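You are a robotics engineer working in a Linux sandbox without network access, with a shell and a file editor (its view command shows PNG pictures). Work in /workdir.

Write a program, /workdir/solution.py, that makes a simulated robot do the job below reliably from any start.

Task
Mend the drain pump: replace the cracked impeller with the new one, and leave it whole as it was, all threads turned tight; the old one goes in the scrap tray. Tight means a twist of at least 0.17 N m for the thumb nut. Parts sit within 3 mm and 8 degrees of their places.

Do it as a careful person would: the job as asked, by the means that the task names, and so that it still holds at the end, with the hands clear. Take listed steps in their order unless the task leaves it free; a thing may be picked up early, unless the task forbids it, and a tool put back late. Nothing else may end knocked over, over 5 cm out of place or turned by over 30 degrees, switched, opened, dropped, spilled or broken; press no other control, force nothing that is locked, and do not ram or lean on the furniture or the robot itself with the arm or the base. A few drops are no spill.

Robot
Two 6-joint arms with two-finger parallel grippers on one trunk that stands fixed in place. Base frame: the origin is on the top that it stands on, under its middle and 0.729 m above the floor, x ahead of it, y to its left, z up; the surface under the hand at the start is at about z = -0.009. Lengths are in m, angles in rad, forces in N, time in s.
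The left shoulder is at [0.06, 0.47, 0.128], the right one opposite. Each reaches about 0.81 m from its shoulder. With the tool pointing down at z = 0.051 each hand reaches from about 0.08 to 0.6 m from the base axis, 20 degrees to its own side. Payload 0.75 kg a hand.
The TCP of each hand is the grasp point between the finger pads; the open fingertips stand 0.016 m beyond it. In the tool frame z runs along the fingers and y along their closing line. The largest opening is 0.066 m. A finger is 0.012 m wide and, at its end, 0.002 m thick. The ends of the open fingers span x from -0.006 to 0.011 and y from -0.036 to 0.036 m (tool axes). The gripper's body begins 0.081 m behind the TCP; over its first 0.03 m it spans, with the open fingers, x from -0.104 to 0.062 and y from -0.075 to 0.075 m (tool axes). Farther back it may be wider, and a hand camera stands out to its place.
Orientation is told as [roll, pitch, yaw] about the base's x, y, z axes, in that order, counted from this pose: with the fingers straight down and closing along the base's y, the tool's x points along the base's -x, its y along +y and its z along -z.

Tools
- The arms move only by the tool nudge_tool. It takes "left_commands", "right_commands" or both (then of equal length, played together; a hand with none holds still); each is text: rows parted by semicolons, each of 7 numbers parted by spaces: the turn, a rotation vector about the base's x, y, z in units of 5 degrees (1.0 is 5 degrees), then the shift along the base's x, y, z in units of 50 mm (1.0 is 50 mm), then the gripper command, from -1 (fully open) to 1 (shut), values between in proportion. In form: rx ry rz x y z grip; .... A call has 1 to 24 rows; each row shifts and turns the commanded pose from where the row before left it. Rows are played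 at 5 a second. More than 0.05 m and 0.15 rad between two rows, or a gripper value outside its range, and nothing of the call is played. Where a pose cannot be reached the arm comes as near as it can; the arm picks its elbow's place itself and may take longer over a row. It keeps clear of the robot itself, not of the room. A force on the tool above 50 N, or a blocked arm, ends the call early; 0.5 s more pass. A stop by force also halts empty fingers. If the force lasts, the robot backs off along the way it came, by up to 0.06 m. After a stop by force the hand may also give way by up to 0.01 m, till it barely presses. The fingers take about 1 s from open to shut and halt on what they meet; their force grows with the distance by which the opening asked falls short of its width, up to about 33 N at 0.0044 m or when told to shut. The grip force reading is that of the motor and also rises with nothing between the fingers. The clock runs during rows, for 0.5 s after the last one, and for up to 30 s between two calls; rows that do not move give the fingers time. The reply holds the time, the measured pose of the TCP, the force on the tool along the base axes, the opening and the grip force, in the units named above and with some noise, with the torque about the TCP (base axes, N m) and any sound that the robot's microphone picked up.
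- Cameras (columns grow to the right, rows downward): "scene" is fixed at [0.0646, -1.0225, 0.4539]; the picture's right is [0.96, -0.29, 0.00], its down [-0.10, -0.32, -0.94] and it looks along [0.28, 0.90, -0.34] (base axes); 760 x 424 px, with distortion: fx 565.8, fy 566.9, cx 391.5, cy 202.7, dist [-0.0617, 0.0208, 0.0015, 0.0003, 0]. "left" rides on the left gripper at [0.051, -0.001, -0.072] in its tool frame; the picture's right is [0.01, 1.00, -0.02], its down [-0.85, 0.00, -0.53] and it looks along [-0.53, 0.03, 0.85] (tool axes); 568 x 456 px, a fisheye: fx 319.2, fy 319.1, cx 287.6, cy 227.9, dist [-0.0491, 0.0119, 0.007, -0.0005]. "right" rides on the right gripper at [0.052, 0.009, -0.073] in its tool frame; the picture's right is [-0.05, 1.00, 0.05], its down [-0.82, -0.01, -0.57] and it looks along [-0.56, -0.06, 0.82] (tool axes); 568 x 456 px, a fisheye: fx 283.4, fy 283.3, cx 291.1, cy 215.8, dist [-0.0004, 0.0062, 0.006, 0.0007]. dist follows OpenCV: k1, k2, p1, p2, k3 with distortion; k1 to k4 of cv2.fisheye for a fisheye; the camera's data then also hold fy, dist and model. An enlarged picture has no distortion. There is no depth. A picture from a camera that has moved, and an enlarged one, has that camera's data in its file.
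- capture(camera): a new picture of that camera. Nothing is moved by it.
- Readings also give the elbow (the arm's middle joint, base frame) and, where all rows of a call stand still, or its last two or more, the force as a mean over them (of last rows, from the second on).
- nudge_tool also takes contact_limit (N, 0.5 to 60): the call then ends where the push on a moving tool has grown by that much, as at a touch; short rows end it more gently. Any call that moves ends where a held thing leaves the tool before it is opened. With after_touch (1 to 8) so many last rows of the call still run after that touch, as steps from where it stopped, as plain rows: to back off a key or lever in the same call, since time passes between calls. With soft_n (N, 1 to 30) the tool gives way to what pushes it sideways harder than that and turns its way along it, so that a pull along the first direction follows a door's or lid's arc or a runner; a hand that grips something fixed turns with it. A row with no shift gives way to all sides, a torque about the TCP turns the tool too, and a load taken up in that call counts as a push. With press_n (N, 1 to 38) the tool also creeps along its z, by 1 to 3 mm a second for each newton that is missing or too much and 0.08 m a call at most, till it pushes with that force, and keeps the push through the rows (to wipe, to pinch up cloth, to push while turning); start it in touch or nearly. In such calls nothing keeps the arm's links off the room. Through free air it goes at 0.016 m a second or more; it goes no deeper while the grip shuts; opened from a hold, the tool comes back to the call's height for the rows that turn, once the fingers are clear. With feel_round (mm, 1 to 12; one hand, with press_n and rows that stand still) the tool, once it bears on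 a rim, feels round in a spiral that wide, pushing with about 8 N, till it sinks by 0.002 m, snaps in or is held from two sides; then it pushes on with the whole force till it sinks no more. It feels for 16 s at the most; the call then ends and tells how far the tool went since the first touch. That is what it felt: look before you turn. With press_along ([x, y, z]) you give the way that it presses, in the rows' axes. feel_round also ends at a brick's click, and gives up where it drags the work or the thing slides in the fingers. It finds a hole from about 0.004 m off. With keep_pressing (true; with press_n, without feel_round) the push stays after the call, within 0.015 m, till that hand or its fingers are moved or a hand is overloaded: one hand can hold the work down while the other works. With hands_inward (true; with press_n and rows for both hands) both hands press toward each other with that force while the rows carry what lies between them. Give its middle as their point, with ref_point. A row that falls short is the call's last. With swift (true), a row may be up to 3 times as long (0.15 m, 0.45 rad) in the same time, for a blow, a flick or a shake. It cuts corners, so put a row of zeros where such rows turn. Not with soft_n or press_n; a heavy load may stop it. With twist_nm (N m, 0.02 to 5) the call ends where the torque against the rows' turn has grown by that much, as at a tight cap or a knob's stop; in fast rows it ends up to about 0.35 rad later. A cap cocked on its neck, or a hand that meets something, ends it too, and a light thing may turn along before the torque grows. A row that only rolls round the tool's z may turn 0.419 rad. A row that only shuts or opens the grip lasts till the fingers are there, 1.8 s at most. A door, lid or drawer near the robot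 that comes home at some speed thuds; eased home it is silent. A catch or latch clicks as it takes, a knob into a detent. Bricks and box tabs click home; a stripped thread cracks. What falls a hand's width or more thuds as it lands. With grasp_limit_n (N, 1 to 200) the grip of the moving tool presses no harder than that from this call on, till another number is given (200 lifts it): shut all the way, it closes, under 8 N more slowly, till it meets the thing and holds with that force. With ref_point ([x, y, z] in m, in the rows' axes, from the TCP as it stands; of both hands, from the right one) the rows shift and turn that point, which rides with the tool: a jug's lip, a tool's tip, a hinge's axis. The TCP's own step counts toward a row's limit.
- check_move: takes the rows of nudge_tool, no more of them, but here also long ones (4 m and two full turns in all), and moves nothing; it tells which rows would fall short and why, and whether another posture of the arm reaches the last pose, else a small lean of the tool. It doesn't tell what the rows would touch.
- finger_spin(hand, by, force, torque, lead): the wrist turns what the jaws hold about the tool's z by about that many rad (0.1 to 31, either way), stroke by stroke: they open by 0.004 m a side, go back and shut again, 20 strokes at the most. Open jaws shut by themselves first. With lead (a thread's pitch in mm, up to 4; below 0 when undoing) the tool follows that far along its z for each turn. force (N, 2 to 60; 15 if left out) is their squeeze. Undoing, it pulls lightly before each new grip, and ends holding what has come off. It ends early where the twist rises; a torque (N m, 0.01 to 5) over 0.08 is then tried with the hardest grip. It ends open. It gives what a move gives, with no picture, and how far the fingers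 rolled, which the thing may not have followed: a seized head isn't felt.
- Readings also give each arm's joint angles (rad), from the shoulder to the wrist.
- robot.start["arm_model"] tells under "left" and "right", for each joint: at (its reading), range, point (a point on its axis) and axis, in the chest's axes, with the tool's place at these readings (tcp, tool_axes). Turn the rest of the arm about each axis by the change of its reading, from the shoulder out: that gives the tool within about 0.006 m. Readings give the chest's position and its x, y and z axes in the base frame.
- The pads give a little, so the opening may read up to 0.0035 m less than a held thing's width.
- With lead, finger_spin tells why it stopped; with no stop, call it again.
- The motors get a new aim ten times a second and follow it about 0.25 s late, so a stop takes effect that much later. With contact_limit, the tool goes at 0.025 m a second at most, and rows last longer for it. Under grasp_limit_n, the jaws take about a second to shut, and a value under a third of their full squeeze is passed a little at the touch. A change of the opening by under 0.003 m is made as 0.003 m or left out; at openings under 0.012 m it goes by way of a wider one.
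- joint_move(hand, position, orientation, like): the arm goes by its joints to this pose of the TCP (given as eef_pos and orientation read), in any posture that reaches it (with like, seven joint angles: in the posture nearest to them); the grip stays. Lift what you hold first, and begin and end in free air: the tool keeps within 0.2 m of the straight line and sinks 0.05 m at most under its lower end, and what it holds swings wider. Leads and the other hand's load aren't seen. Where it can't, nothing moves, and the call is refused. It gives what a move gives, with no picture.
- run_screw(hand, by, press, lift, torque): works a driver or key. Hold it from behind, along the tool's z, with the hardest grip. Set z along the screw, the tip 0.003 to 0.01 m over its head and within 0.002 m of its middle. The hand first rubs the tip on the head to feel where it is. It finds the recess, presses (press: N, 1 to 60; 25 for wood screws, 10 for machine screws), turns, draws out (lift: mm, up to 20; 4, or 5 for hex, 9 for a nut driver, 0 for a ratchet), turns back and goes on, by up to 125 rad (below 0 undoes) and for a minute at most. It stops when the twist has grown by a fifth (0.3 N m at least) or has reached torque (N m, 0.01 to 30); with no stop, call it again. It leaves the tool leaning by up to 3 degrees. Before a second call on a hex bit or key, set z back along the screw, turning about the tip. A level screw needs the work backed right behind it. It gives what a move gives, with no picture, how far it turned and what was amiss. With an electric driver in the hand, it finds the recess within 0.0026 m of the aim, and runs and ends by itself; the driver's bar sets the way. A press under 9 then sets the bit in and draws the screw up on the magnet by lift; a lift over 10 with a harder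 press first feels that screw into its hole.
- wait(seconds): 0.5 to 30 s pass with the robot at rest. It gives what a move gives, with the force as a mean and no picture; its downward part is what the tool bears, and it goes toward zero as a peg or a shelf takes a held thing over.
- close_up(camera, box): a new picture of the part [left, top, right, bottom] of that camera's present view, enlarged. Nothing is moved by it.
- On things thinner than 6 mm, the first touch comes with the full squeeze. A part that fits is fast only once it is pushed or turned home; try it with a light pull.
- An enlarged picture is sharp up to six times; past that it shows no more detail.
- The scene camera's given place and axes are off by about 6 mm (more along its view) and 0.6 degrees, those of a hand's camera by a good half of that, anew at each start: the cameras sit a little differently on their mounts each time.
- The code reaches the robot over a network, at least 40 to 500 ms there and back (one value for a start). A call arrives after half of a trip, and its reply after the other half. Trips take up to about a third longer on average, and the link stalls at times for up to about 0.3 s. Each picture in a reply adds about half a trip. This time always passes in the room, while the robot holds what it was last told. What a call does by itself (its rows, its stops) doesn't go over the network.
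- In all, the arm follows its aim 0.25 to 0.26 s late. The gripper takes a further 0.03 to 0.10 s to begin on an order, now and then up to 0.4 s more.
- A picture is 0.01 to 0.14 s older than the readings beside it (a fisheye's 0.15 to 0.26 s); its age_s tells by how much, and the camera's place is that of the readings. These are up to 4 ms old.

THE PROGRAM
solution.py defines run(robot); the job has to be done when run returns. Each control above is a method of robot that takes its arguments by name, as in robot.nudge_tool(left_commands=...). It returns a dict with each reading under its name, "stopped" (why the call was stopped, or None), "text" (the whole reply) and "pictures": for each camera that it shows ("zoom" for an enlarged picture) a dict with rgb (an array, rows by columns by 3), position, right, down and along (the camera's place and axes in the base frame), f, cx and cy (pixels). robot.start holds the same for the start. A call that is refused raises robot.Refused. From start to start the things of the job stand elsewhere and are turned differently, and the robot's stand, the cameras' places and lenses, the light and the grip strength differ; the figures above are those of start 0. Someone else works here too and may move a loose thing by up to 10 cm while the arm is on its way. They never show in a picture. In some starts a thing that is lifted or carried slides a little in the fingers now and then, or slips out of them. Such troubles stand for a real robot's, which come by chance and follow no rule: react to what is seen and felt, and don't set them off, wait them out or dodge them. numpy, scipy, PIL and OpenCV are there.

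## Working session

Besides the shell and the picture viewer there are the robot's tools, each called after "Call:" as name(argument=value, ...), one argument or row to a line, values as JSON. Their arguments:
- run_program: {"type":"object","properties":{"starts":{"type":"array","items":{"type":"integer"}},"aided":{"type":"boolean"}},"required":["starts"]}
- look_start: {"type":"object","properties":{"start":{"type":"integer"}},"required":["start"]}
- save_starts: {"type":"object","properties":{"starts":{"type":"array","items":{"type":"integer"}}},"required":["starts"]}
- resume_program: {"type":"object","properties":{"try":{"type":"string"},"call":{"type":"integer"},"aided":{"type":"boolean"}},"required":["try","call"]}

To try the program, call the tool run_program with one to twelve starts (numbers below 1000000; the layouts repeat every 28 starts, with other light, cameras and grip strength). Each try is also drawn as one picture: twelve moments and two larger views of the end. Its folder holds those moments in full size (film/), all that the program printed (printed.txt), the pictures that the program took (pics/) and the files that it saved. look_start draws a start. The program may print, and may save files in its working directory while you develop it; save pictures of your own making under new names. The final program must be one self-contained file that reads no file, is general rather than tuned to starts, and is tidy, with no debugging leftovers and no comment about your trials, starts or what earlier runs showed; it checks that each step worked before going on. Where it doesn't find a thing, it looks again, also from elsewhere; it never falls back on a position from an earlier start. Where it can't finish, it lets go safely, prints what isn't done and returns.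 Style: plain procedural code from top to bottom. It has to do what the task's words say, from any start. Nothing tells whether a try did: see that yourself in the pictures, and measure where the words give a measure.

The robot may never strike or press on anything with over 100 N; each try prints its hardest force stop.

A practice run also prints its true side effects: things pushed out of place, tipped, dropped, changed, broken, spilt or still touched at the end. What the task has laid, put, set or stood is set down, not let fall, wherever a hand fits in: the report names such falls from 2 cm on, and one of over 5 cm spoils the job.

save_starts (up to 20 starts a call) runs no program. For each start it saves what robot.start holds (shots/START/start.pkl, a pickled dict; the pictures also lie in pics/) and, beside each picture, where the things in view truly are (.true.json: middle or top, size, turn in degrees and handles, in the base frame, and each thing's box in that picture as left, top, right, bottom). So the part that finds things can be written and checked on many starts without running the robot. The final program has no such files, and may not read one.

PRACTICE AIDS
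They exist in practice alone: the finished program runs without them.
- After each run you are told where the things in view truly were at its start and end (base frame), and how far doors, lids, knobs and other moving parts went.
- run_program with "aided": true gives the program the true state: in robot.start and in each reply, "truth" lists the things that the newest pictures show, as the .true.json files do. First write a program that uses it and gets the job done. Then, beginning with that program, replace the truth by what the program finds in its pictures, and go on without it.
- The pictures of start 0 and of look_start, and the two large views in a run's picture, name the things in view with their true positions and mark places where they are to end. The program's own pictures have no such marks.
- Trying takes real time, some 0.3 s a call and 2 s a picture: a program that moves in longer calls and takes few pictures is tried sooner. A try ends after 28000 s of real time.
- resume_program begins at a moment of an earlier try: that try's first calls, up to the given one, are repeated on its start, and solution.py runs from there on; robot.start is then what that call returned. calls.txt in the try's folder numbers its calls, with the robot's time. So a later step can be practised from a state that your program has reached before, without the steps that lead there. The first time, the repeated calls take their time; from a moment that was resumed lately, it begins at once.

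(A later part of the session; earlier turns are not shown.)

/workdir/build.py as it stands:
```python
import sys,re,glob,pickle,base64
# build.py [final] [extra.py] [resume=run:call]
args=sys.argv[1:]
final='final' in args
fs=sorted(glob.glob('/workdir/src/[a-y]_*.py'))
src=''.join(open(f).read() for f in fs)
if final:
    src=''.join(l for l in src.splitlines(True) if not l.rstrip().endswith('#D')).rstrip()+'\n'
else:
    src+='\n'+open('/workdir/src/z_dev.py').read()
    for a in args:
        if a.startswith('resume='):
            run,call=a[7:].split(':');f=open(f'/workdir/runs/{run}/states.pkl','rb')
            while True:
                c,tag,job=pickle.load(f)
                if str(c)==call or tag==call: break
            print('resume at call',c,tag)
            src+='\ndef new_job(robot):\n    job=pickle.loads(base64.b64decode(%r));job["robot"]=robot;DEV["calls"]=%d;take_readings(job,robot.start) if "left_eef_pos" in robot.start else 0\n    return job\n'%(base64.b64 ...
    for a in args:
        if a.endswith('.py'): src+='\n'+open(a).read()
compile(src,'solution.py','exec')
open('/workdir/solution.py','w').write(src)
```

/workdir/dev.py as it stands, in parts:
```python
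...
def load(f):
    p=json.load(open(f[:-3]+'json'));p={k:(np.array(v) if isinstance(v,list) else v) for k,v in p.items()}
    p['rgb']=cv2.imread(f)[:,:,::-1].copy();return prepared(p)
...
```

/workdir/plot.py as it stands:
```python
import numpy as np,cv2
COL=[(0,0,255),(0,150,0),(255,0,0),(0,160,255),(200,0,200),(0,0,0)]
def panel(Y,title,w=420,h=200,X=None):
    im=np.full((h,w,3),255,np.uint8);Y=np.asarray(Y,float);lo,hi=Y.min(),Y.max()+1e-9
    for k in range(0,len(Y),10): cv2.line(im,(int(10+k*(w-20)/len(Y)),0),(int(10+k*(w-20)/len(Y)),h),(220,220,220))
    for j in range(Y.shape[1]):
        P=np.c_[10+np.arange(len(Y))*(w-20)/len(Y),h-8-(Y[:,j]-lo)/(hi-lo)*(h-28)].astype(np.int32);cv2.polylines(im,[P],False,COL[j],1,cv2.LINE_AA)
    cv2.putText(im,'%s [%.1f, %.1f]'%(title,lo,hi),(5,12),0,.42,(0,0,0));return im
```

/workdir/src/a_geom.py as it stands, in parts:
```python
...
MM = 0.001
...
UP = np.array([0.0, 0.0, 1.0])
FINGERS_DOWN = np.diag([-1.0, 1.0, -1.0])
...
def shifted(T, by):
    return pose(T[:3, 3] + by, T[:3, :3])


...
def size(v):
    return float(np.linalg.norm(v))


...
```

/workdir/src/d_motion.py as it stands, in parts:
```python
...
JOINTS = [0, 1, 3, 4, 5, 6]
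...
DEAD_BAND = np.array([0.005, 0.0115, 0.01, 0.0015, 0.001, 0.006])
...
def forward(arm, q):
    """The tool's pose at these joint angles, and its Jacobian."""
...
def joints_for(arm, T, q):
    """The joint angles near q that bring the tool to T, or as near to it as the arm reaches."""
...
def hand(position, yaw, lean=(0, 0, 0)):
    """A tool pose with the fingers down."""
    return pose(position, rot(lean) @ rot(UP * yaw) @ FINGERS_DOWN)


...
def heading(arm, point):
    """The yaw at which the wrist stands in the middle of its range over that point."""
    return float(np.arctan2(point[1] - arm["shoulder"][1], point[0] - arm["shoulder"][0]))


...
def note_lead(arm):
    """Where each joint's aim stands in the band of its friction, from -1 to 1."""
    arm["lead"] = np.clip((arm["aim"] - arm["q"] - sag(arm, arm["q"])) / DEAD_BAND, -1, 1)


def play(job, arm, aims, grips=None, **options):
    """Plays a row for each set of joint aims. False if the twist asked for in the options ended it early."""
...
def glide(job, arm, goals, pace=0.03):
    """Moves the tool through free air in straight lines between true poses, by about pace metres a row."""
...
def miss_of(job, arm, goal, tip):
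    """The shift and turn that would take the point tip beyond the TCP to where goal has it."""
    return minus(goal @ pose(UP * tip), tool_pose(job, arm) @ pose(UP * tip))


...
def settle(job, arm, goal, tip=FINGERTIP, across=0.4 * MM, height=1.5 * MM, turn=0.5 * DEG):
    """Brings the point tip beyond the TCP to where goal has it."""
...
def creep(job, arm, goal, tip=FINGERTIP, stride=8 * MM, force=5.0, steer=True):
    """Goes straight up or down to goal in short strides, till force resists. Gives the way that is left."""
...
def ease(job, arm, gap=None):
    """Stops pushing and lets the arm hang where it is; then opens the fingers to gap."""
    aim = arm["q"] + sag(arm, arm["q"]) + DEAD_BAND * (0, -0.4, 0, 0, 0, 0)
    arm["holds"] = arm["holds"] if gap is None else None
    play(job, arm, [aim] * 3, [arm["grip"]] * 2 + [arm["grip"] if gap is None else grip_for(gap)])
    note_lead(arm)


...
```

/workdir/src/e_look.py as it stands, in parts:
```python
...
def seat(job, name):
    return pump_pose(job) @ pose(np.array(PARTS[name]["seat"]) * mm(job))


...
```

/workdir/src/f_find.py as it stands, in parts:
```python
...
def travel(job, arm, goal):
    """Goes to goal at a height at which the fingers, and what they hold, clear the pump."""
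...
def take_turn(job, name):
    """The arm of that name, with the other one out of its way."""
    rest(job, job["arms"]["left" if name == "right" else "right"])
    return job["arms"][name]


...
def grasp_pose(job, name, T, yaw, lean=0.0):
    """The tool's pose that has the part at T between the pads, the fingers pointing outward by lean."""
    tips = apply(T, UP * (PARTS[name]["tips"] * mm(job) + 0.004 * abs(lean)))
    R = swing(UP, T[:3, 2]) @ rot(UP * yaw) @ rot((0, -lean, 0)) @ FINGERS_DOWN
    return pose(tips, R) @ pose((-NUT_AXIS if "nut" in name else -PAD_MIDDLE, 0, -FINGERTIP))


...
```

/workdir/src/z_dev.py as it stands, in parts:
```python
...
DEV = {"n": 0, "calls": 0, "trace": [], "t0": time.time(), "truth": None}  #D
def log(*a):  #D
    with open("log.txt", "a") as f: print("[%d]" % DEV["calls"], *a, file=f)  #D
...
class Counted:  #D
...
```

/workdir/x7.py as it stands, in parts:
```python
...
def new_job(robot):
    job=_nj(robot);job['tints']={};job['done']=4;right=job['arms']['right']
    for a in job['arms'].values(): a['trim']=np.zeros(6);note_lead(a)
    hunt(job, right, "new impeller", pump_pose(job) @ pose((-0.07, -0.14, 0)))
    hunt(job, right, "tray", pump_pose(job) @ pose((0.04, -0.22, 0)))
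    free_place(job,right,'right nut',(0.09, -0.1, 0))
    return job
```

View /workdir/v/a.png

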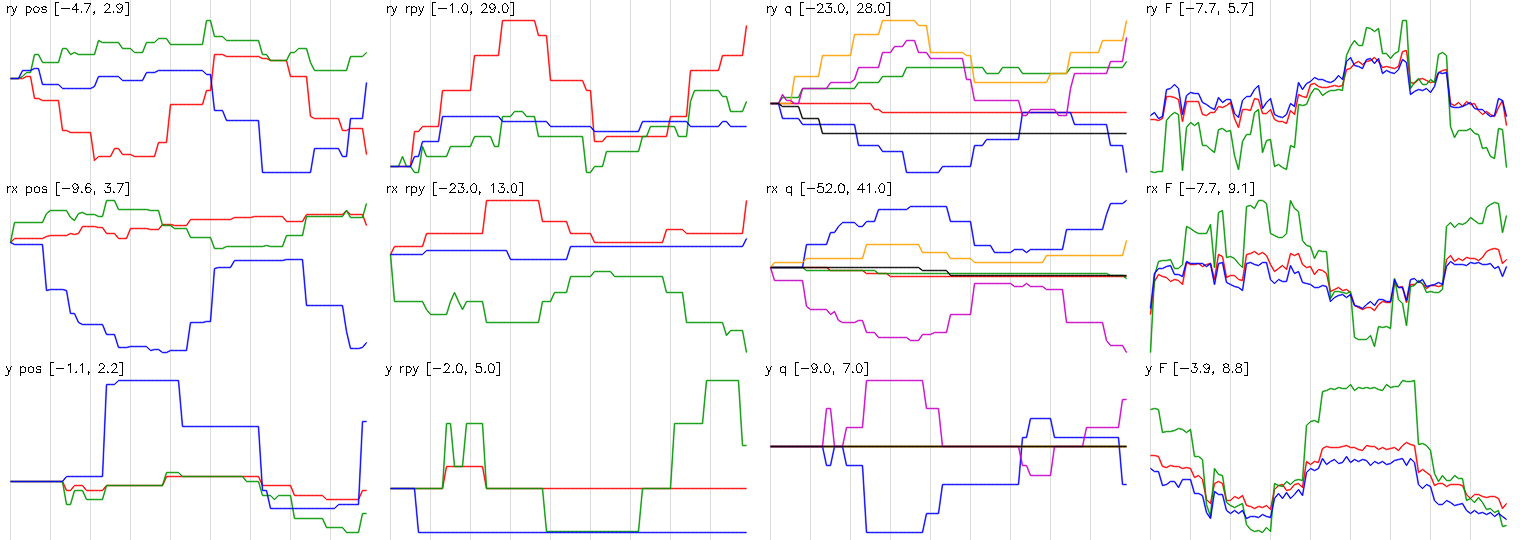

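```bash
cd /workdir && cat > x8.py <<'E'
RAW={}
_tr=take_readings
def take_readings(job,r):
    RAW['r']=np.r_[r['right_eef_pos'],r['right_orientation'],np.array(r['right_joint angles'])[JOINTS],r['right_contact_force'],r['right_ft_torque']];return _tr(job,r)
def run(robot):
    robot=Counted(robot);job=new_job(robot);arm=job['arms']['right'];name='old impeller'
    arm['trim']=np.zeros(6);note_lead(arm)
    G=shifted(grasp_pose(job,name,seat(job,name),1.3),UP*.07)
    travel(job,arm,G);out={};e=np.eye(6)
    def series(tag,d,n,w):
        R=[]
        for i in range(n):
            a=arm['aim']+d*(1 if i<n/2 else -1)
            play(job,arm,[a,a+w,a,a]);R.append(RAW['r'])
        out[tag]=np.array(R)
    series('j5 w25',e[4]*.001,50,e[5]*.025)
    series('j5 w12',e[4]*.001,50,e[5]*.012)
    series('j3 w25',e[2]*.001,80,e[5]*.025)
    series('j2 w25',e[1]*.001,80,e[5]*.025)
    series('j4 w25',e[3]*.001,40,e[5]*.025)
    pickle.dump(out,open('out.pkl','wb'))
E
python3 build.py x8.py resume=014_start27:open; cat > pl.py <<'E'
import pickle,sys,glob
exec(open('/workdir/plot.py').read())
o=pickle.load(open(sorted(glob.glob('/workdir/runs/*/out.pkl'))[-1],'rb'));rows=[]
for k,R in o.items():
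    D=(R-R[0])*1000
    rows.append(np.hstack([panel(D[:,:3],k+' pos',380,170),panel(D[:,6:12],k+' q',380,170),panel(R[:,12:15],k+' F',380,170)]))
cv2.imwrite('/workdir/v/a.png',np.vstack(rows))
E
```

```text
resume at call 250 open
```

Call:
resume_program(
  try="014_start27",
  call=250,
)

```text
start 27: the program ran to its end; ended at 850 s after 301 calls; force stops 0; side effects: none; picture: runs/023_start27/film.png
truly, at the start (base frame, m): new impeller middle [0.136, -0.065, 0.022], turned -6.0 degrees; pump housing middle [0.245, -0.012, 0.098], turned -88.0 degrees; inlet cover middle [0.261, -0.012, 0.133], turned -88.0 degrees; thumb nut middle [0.26, 0.04, 0.133], turned -88.0 degrees; thumb nut middle [0.263, -0.064, 0.133], turned -88.0 degrees; scrap top [0.301, -0.246, 0.015], turned 90.0 degrees; pump motor middle [0.266, -0.012, 0.074], turned -88.0 degrees; scrap tray middle [0.301, -0.246, 0.022], turned 90.0 degrees; pump repair board middle [0.26, -0.022, 0.005], turned -90.0 degrees; leaflet middle [0.518, -0.389, 0.132], turned -89.0 degrees
truly, at the end (base frame, m): new impeller middle [0.136, -0.065, 0.022], turned -6.0 degrees; pump housing middle [0.176, 0.165, 0.03], turned -87.0 degrees; inlet cover middle [0.311, 0.23, 0.027], turned -63.0 degrees; thumb nut middle [0.358, 0.113, 0.019], turned -148.0 degrees; thumb nut middle [0.369, -0.057, 0.019], turned -177.0 degrees; cracked impeller middle [0.261, -0.011, 0.092], turned -88.0 degrees; scrap top [0.301, -0.246, 0.015], turned 90.0 degrees; pump motor middle [0.266, -0.011, 0.074], turned -88.0 degrees; pump repair board middle [0.26, -0.022, 0.005], turned -90.0 degrees; scrap tray middle [0.301, -0.246, 0.022], turned 90.0 degrees; bleach jug middle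 [0.441, 0.498, 0.145], turned 149.0 degrees
```

```bash
cd /workdir && python3 pl.py
```

```text
(no output)
```

View /workdir/v/a.png

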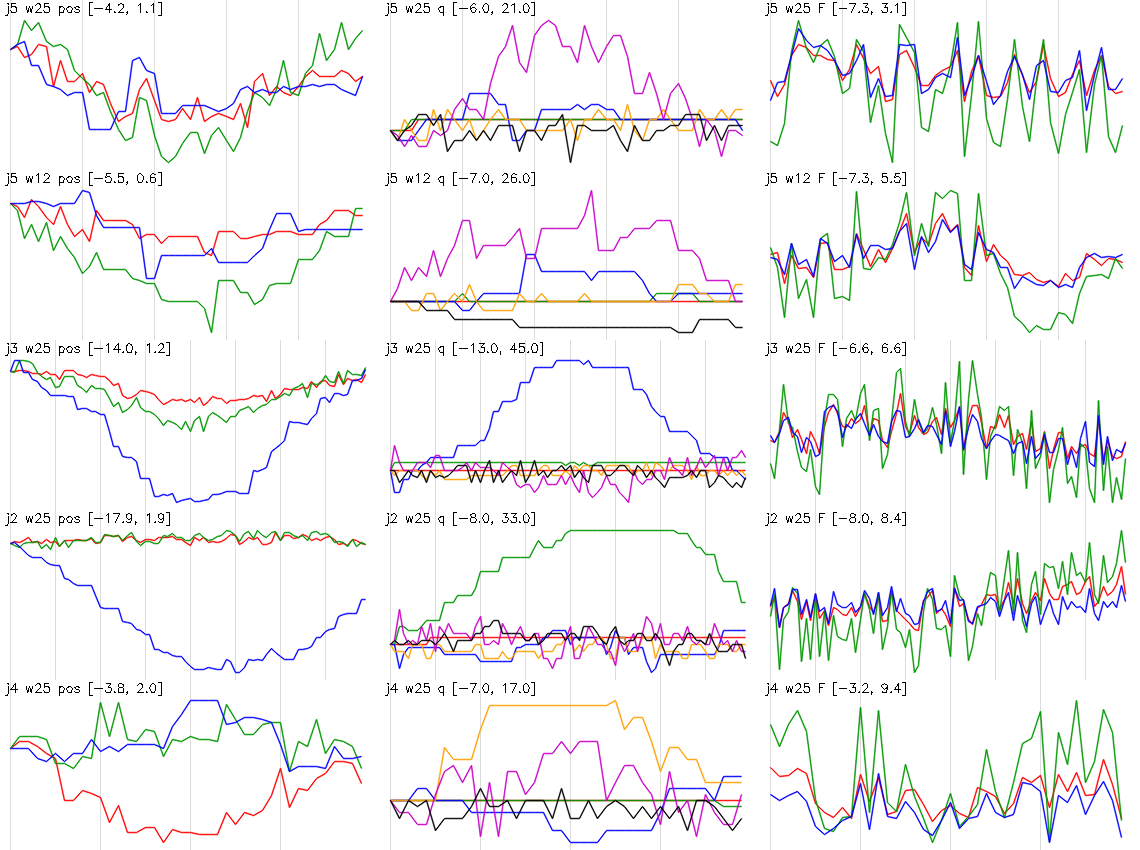

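```bash
cd /workdir && cat > x8.py <<'E'
RAW={}
_tr=take_readings
def take_readings(job,r):
    RAW['r']=np.r_[r['right_eef_pos'],r['right_orientation'],np.array(r['right_joint angles'])[JOINTS],r['right_contact_force'],r['right_ft_torque']];return _tr(job,r)
def jm(job,arm,a):
    T=forward(arm,a)[0];R=T[:3,:3]@FINGERS_DOWN
    r=job['robot'].joint_move(hand=arm['name'],position=[float(v) for v in T[:3,3]],orientation=[float(np.arctan2(R[2,1],R[2,2])),float(-np.arcsin(R[2,0])),float(np.arctan2(R[1,0],R[0,0]))],like=[float(v) for v in np.insert(a,2,0)])
    arm['aim']=a;take_readings(job,r);return r
def run(robot):
    robot=Counted(robot);job=new_job(robot);arm=job['arms']['right'];name='old impeller'
    arm['trim']=np.zeros(6);note_lead(arm)
    G=shifted(grasp_pose(job,name,seat(job,name),1.3),UP*.07)
    travel(job,arm,G);out={};e=np.eye(6);log(RAW['r'],arm['aim'])
    log(jm(job,arm,arm['aim'])['text']);log(RAW['r'])
    def series(tag,d,n,w=None):
        R=[]
        for i in range(n):
            a=arm['aim']+d*(1 if i<n/2 else -1)
            if w is None: r=jm(job,arm,a)
            else: play(job,arm,[a,a+w,a-w,a,a])
            R.append(RAW['r'])
        out[tag]=np.array(R)
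        if w is None: log(r['clock'])
    series('j5',e[4]*.001,50)
    series('j3',e[2]*.001,80)
    series('j2',e[1]*.001,80)
    series('j4',e[3]*.001,40)
    series('j5 w',e[4]*.001,50,e[5]*.025+e[0]*.005)
    pickle.dump(out,open('out.pkl','wb'))
E
python3 build.py x8.py resume=014_start27:open
```

```text
resume at call 250 open
```

Call:
resume_program(
  try="014_start27",
  call=250,
)

```text
start 27: the program ran to its end; ended at 710 s after 302 calls; force stops 0; side effects: none; picture: runs/024_start27/film.png
truly, at the start (base frame, m): new impeller middle [0.136, -0.065, 0.022], turned -6.0 degrees; pump housing middle [0.245, -0.012, 0.098], turned -88.0 degrees; inlet cover middle [0.261, -0.012, 0.133], turned -88.0 degrees; thumb nut middle [0.26, 0.04, 0.133], turned -88.0 degrees; thumb nut middle [0.263, -0.064, 0.133], turned -88.0 degrees; scrap top [0.301, -0.246, 0.015], turned 90.0 degrees; pump motor middle [0.266, -0.012, 0.074], turned -88.0 degrees; scrap tray middle [0.301, -0.246, 0.022], turned 90.0 degrees; pump repair board middle [0.26, -0.022, 0.005], turned -90.0 degrees; leaflet middle [0.518, -0.389, 0.132], turned -89.0 degrees
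truly, at the end (base frame, m): new impeller middle [0.136, -0.065, 0.022], turned -6.0 degrees; pump housing middle [0.176, 0.165, 0.03], turned -87.0 degrees; inlet cover middle [0.311, 0.23, 0.027], turned -63.0 degrees; thumb nut middle [0.358, 0.113, 0.019], turned -148.0 degrees; thumb nut middle [0.369, -0.057, 0.019], turned -177.0 degrees; cracked impeller middle [0.261, -0.011, 0.092], turned -88.0 degrees; scrap top [0.301, -0.246, 0.015], turned 90.0 degrees; pump motor middle [0.266, -0.011, 0.074], turned -88.0 degrees; pump repair board middle [0.26, -0.022, 0.005], turned -90.0 degrees; scrap tray middle [0.301, -0.246, 0.022], turned 90.0 degrees; bleach jug middle [0.441, 0.498, 0.145], turned 149.0 degrees
```

```bash
cd /workdir && python3 pl.py; grep -v "^left\|^right\|^chest" $(ls -d runs/*_start27 | tail -1)/log.txt | cut -c1-250
```

```text
[251]     glide right miss [-0.3  0.1  2.7] lead [ 1.  1. -1.  1.  1. -1.] [  5.  16. -11.  -2.   5.  -6.] trim [0. 0. 0. 0. 0. 0.]
[251] [ 0.2648 -0.0073  0.1837 -0.059   0.01    1.29    1.178   0.552   0.915  -0.061   1.679  -0.119  -3.3    -7.4    -3.1     0.02   -0.03   -0.04  ] [ 1.1821  0.5462  0.8913 -0.0624  1.6851 -0.1263]
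[252] clock: 411.0
[252] [ 0.2649 -0.007   0.1836 -0.059   0.01    1.29    1.178   0.555   0.911  -0.061   1.681  -0.119  -1.5    -5.3    -2.2     0.07    0.01   -0.07  ]
[302] 454.0
[382] 523.0
[462] 592.1
[502] 626.8
```

View /workdir/v/a.png

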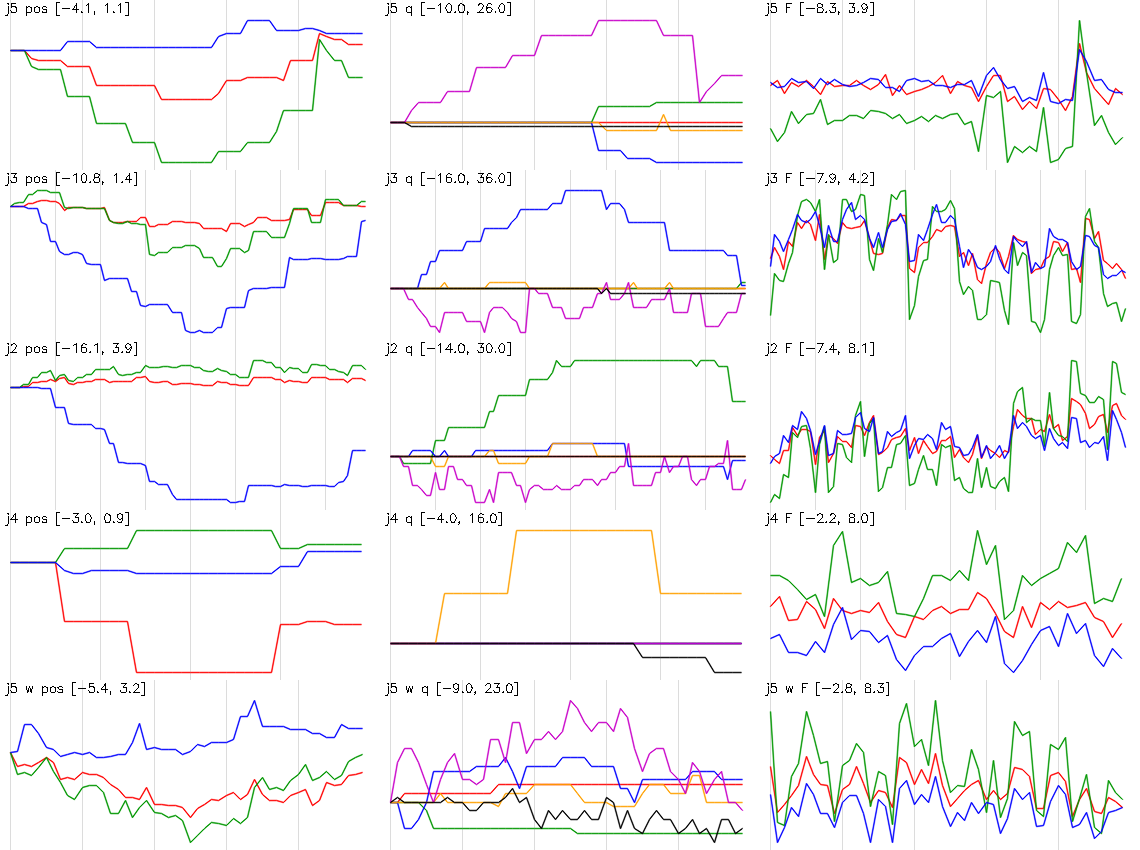

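```bash
cd /workdir && cat > x8.py <<'E'
def slide(job, arm, shift, G):
    J = forward(arm, arm["aim"])[1]
    start, swivel = arm["q"][0], np.linalg.solve(J, np.r_[shift, 0, 0, 0])[0]
    slack = G * DEAD_BAND[0] * (np.sign(swivel) - arm["lead"][0]) * (abs(swivel) > 0.0007)
    A = forward(arm, arm["aim"])[0]
    count = int(size(shift) / (3 * MM)) + 1
    lead = arm["lead"][0]
    play(job, arm, [joints_for(arm, shifted(A, J[:3, 0] * slack + shift * min(k / count, 1)), arm["aim"]) for k in range(1, count + 2)])
    slid = arm["q"][0] - start
    note_lead(arm)
    arm["lead"][0] = np.sign(slid) if abs(slid) > 0.0012 else np.clip(lead + (swivel + slack) / DEAD_BAND[0], -1, 1)
def creep2(job, arm, goal, tip, stride, gain, G):
    miss = miss_of(job, arm, goal, tip);tr=[]
    while -miss[2] > 0.8 * MM:
        before = -miss[2]
        asked = min(stride, max(0.6 * before, min(before, 2.5 * MM)))
        slide(job, arm, np.r_[np.clip(miss[:2] * gain,-1.5*MM,1.5*MM), -asked], G)
        miss = miss_of(job, arm, goal, tip)
def run(robot):
    robot=Counted(robot);job=new_job(robot);rng=np.random.default_rng(0)
    for name in('right','left'):
        for a in job['arms'].values(): a.setdefault('trim',np.zeros(6));note_lead(a)
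        arm=take_turn(job,name);res={}
        for k in range(10):
            P=np.array([rng.uniform(.21,.29),rng.uniform(-.02,.06)*arm['side'],rng.uniform(.16,.19)]);G=hand(P,heading(arm,P));off=np.r_[rng.normal(0,.02,2),.01];err=np.r_[rng.normal(0,.001,2),0]
            for m in 'ABC':
                glide(job,arm,[shifted(G,UP*.04+off),shifted(G,UP*.02+err)]);c=DEV['calls']
                if m=='A': creep(job,arm,G,.03,5*MM)
                else: creep2(job,arm,G,.03,5*MM,.8 if m=='B' else .55,.7)
                res.setdefault(m,[]).append(np.r_[miss_of(job,arm,G,.03)*1000,DEV['calls']-c])
        for m,r in res.items(): r=np.array(r);log('RES',name,m,np.hypot(r[:,0],r[:,1]).round(1),'z',r[:,2].round(1),'rms',np.sqrt((r**2).mean(0)).round(1))
E
python3 build.py x8.py resume=014_start27:open
```

```text
resume at call 250 open
```

Call:
resume_program(
  try="014_start27",
  call=250,
)

```text
start 27: the program ran to its end; ended at 894 s after 351 calls; force stops 0; side effects: none; picture: runs/025_start27/film.png
truly, at the start (base frame, m): new impeller middle [0.136, -0.065, 0.022], turned -6.0 degrees; pump housing middle [0.245, -0.012, 0.098], turned -88.0 degrees; inlet cover middle [0.261, -0.012, 0.133], turned -88.0 degrees; thumb nut middle [0.26, 0.04, 0.133], turned -88.0 degrees; thumb nut middle [0.263, -0.064, 0.133], turned -88.0 degrees; scrap top [0.301, -0.246, 0.015], turned 90.0 degrees; pump motor middle [0.266, -0.012, 0.074], turned -88.0 degrees; scrap tray middle [0.301, -0.246, 0.022], turned 90.0 degrees; pump repair board middle [0.26, -0.022, 0.005], turned -90.0 degrees; leaflet middle [0.518, -0.389, 0.132], turned -89.0 degrees
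truly, at the end (base frame, m): new impeller middle [0.136, -0.065, 0.022], turned -6.0 degrees; pump housing middle [0.176, 0.165, 0.03], turned -87.0 degrees; inlet cover middle [0.311, 0.23, 0.027], turned -63.0 degrees; thumb nut middle [0.358, 0.113, 0.019], turned -148.0 degrees; thumb nut middle [0.369, -0.057, 0.019], turned -177.0 degrees; cracked impeller middle [0.261, -0.011, 0.092], turned -88.0 degrees; scrap top [0.301, -0.246, 0.015], turned 90.0 degrees; pump motor middle [0.266, -0.011, 0.074], turned -88.0 degrees; pump repair board middle [0.26, -0.022, 0.005], turned -90.0 degrees; scrap tray middle [0.301, -0.246, 0.022], turned 90.0 degrees; leaflet middle [0.518, -0.389, 0.132], turned -89.0 degrees
```

```bash
cd /workdir && grep RES $(ls -d runs/*_start27 | tail -1)/log.txt | cut -c1-250
```

```text
[429] RES right A [0.6 0.4 1.2 0.4 1.4 1.  0.5 1.  0.8 1.2] z [-0.   0.2 -0.3 -0.5  0.9 -0.2  0.2 -0.2  1.5 -0.6] rms [0.7 0.6 0.6 8.8 5.5 2.2 5.3]
[429] RES right B [0.6 0.6 0.8 0.3 0.5 0.5 0.6 0.8 0.3 0.5] z [-0.5 -0.5 -0.6  0.1  0.8  0.1  0.5 -0.1  0.2  0.4] rms [0.4 0.4 0.4 3.6 2.1 5.5 4.6]
[429] RES right C [1.3 0.5 0.8 0.4 0.4 1.  1.1 0.3 0.7 0.7] z [ 0.1  1.2 -0.2 -0.3  1.7 -0.7  0.9  0.7 -0.1  1.6] rms [0.6 0.5 1.  3.  2.9 4.1 5.1]
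[601] RES left A [0.8 0.5 1.2 0.4 0.9 2.8 0.9 1.2 0.7 0.1] z [-0.  -0.2 -0.8 -0.8 -0.6  1.4  1.2  1.2  0.5 -0.1] rms [0.5 1.  0.8 8.5 5.9 2.9 5.1]
[601] RES left B [0.3 0.7 0.7 0.5 0.2 0.5 0.4 0.2 0.1 0.7] z [-0.8  0.5 -0.6 -0.2  0.7  0.   1.3 -0.4 -0.6  1.6] rms [0.3 0.3 0.8 4.9 2.8 2.  4.6]
[601] RES left C [0.4 0.3 0.5 1.  0.5 0.4 0.5 1.  0.5 1.1] z [-0.1  0.5  0.3 -0.7  0.5  1.1  1.9  0.9 -0.1  0.4] rms [0.4 0.6 0.8 4.7 2.6 3.8 4.7]
```

```bash
cd /workdir && python3 - <<'E'
s=open('x8.py').read()
s=s[:s.index('def run(')]+'''def settle2(job,arm,goal,tip,gz):
    for _ in range(8):
        miss=miss_of(job,arm,goal,tip)[:3]
        if (abs(miss)<np.array([.8,.8,1.3])*MM).all(): break
        slide(job,arm,miss*(.9,.9,gz),.7)
def run(robot):
    robot=Counted(robot);job=new_job(robot);rng=np.random.default_rng(1)
    for name in('right','left'):
        for a in job['arms'].values(): a.setdefault('trim',np.zeros(6));note_lead(a)
        arm=take_turn(job,name);res={}
        for k in range(12):
            P=np.array([rng.uniform(.21,.29),rng.uniform(-.04,.08)*arm['side'],rng.uniform(.155,.18)]);G=hand(P,heading(arm,P));off=np.r_[rng.normal(0,.02,2),.01];err=np.r_[rng.normal(0,.001,2),0];e2=rng.normal(0,.0012,3)
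            for m in 'ABC':
                glide(job,arm,[shifted(G,UP*.04+off),shifted(G,UP*.02+err)]);c=DEV['calls']
                creep2(job,arm,G,.03,*dict(A=(4*MM,.8,.7),B=(4*MM,1,.7),C=(4*MM,.9,.45))[m])
                res.setdefault(m,[]).append(np.r_[miss_of(job,arm,G,.03)*1000,DEV['calls']-c])
                ease(job,arm);c=DEV['calls'];H=shifted(G,e2)
                if m=='A': settle(job,arm,H,.012,.8*MM,1.3*MM,.2)
                else: settle2(job,arm,H,.012,.7 if m=='B' else 1.1)
                res.setdefault('s'+m,[]).append(np.r_[miss_of(job,arm,H,.012)*1000,DEV['calls']-c])
        for m,r in sorted(res.items()): r=np.array(r);log('RES',name,m,np.hypot(r[:,0],r[:,1]).round(1),'z',r[:,2].round(1),'rms',np.sqrt((r**2).mean(0)).round(1))
'''
open('x8.py','w').write(s)
E
python3 build.py x8.py resume=014_start27:open
```

```text
resume at call 250 open
```

Call:
resume_program(
  try="014_start27",
  call=250,
)

```text
start 27: the program ran to its end; ended at 1483 s after 833 calls; force stops 0; side effects: none; picture: runs/026_start27/film.png
truly, at the start (base frame, m): new impeller middle [0.136, -0.065, 0.022], turned -6.0 degrees; pump housing middle [0.245, -0.012, 0.098], turned -88.0 degrees; inlet cover middle [0.261, -0.012, 0.133], turned -88.0 degrees; thumb nut middle [0.26, 0.04, 0.133], turned -88.0 degrees; thumb nut middle [0.263, -0.064, 0.133], turned -88.0 degrees; scrap top [0.301, -0.246, 0.015], turned 90.0 degrees; pump motor middle [0.266, -0.012, 0.074], turned -88.0 degrees; scrap tray middle [0.301, -0.246, 0.022], turned 90.0 degrees; pump repair board middle [0.26, -0.022, 0.005], turned -90.0 degrees; leaflet middle [0.518, -0.389, 0.132], turned -89.0 degrees
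truly, at the end (base frame, m): new impeller middle [0.136, -0.065, 0.022], turned -6.0 degrees; pump housing middle [0.176, 0.165, 0.03], turned -87.0 degrees; inlet cover middle [0.311, 0.23, 0.027], turned -63.0 degrees; thumb nut middle [0.358, 0.113, 0.019], turned -148.0 degrees; thumb nut middle [0.369, -0.057, 0.019], turned -177.0 degrees; cracked impeller middle [0.261, -0.011, 0.092], turned -88.0 degrees; scrap top [0.301, -0.246, 0.015], turned 90.0 degrees; pump motor middle [0.266, -0.011, 0.074], turned -88.0 degrees; pump repair board middle [0.26, -0.022, 0.005], turned -90.0 degrees; scrap tray middle [0.301, -0.246, 0.022], turned 90.0 degrees; leaflet middle [0.518, -0.389, 0.132], turned -89.0 degrees
```

```bash
cd /workdir && grep RES $(ls -d runs/*_start27 | tail -1)/log.txt | cut -c1-250
```

```text
[651] RES right A [0.7 1.  0.4 0.4 0.6 1.2 0.4 0.6 0.3 0.3 0.5 0.7] z [ 1.1  1.3  0.2  0.1 -0.7  1.4 -0.4 -0.6  0.3 -0.  -0.1 -0.4] rms [0.4 0.5 0.7 4.1 2.3 3.8 6.1]
[651] RES right B [1.  0.1 0.9 0.6 0.2 0.5 0.2 0.6 0.3 0.4 1.  0.4] z [ 0.2 -0.6  3.3  0.4 -0.   0.5  0.5 -0.6  0.5 -0.1  0.  -0.7] rms [0.4 0.4 1.1 4.1 3.3 5.4 6. ]
[651] RES right C [0.3 0.2 1.2 0.4 0.6 0.4 0.5 0.1 0.2 0.6 0.3 0.7] z [ 0.3 -0.2  0.3 -0.7 -0.1  0.2 -0.4  0.2  0.5  0.3 -0.4  0.6] rms [0.5 0.3 0.4 6.5 3.4 3.9 5.9]
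[651] RES right sA [0.8 0.4 0.7 0.6 0.4 0.5 0.9 0.8 0.4 0.4 0.3 0.6] z [-0.9  1.   0.4  0.3  0.6 -0.3  0.5  0.7  0.4  0.5 -0.3 -0.6] rms [0.4 0.4 0.6 4.6 2.5 5.2 2.6]
[651] RES right sB [2.2 0.5 1.  1.2 0.6 0.2 0.5 0.9 0.6 0.7 2.  0.3] z [ 2.   1.3 -3.2  2.7  3.1  0.2  0.2 -1.3  1.1  0.   2.6 -0. ] rms [0.4 1.  1.9 5.8 4.4 5.7 5.6]
[651] RES right sC [0.9 0.7 0.4 0.7 0.3 0.8 0.5 0.3 0.7 0.8 0.8 0.4] z [-3.3  0.3  7.6 -0.6  0.9 -1.2  0.5 -0.3  1.   0.7 -0.6  0.9] rms [0.5 0.4 2.5 7.  3.2 4.2 3.8]
[1083] RES left A [ 0.7  0.3  0.6  0.4  0.6  0.8 10.7  0.2  0.5  0.1  0.7  0.3] z [ 0.4  0.4 -0.3  0.3  1.9 -0.  -0.6 -0.2 -0.7  0.6 -0.2  0.6] rms [ 2.2  2.3  0.7 11.5  5.3  3.8  5.8]
[1083] RES left B [ 0.7  0.2  0.9  0.2  0.3  0.3 10.4  0.7  0.3  1.3  1.4  0.6] z [ 0.4  0.7  2.5 -0.8  0.5 -0.3 -0.2  0.6 -0.3  3.4 -0.8  2.3] rms [ 1.2  2.9  1.5 13.1  6.   2.6  5.6]
[1083] RES left C [ 0.4  1.   0.5  0.1  0.5  0.7 10.6  0.3  0.4  0.3  0.4  0.5] z [ 0.7  0.8  0.5  0.6  0.2 -0.   0.1 -0.1  0.3  0.4 -0.8  2.2] rms [ 1.5  2.7  0.8 12.7  5.7  2.7  5.5]
[1083] RES left sA [ 0.6  0.7  0.6  0.5  0.6  0.4 10.7  0.6  0.3  0.1  0.1  0.5] z [ 0.1 -0.1  1.2 -0.7 -1.  -0.2 13.4 -1.   0.6 -0.2  1.2 -0.1] rms [ 1.4  2.8  3.9 19.3  8.3  6.3  3.1]
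[1083] RES left sB [0.6 0.6 1.6 0.9 0.7 0.8 0.5 0.2 1.3 0.4 1.2 1.7] z [ 4.4 -0.2 -0.4 -0.3 -1.2 -1.3 -1.3 -2.  -0.8  2.4 -2.2  3.3] rms [0.5 0.9 2.1 6.9 3.7 2.8 6.8]
[1083] RES left sC [0.8 0.6 0.8 0.7 1.6 0.6 0.4 0.3 0.8 0.3 0.5 0.5] z [ 0.  -1.  -1.   4.3 -2.1  0.5 -1.3  4.4 -3.  -2.7 -1.2  4.5] rms [0.5 0.5 2.6 7.5 3.2 3.  6.1]
```

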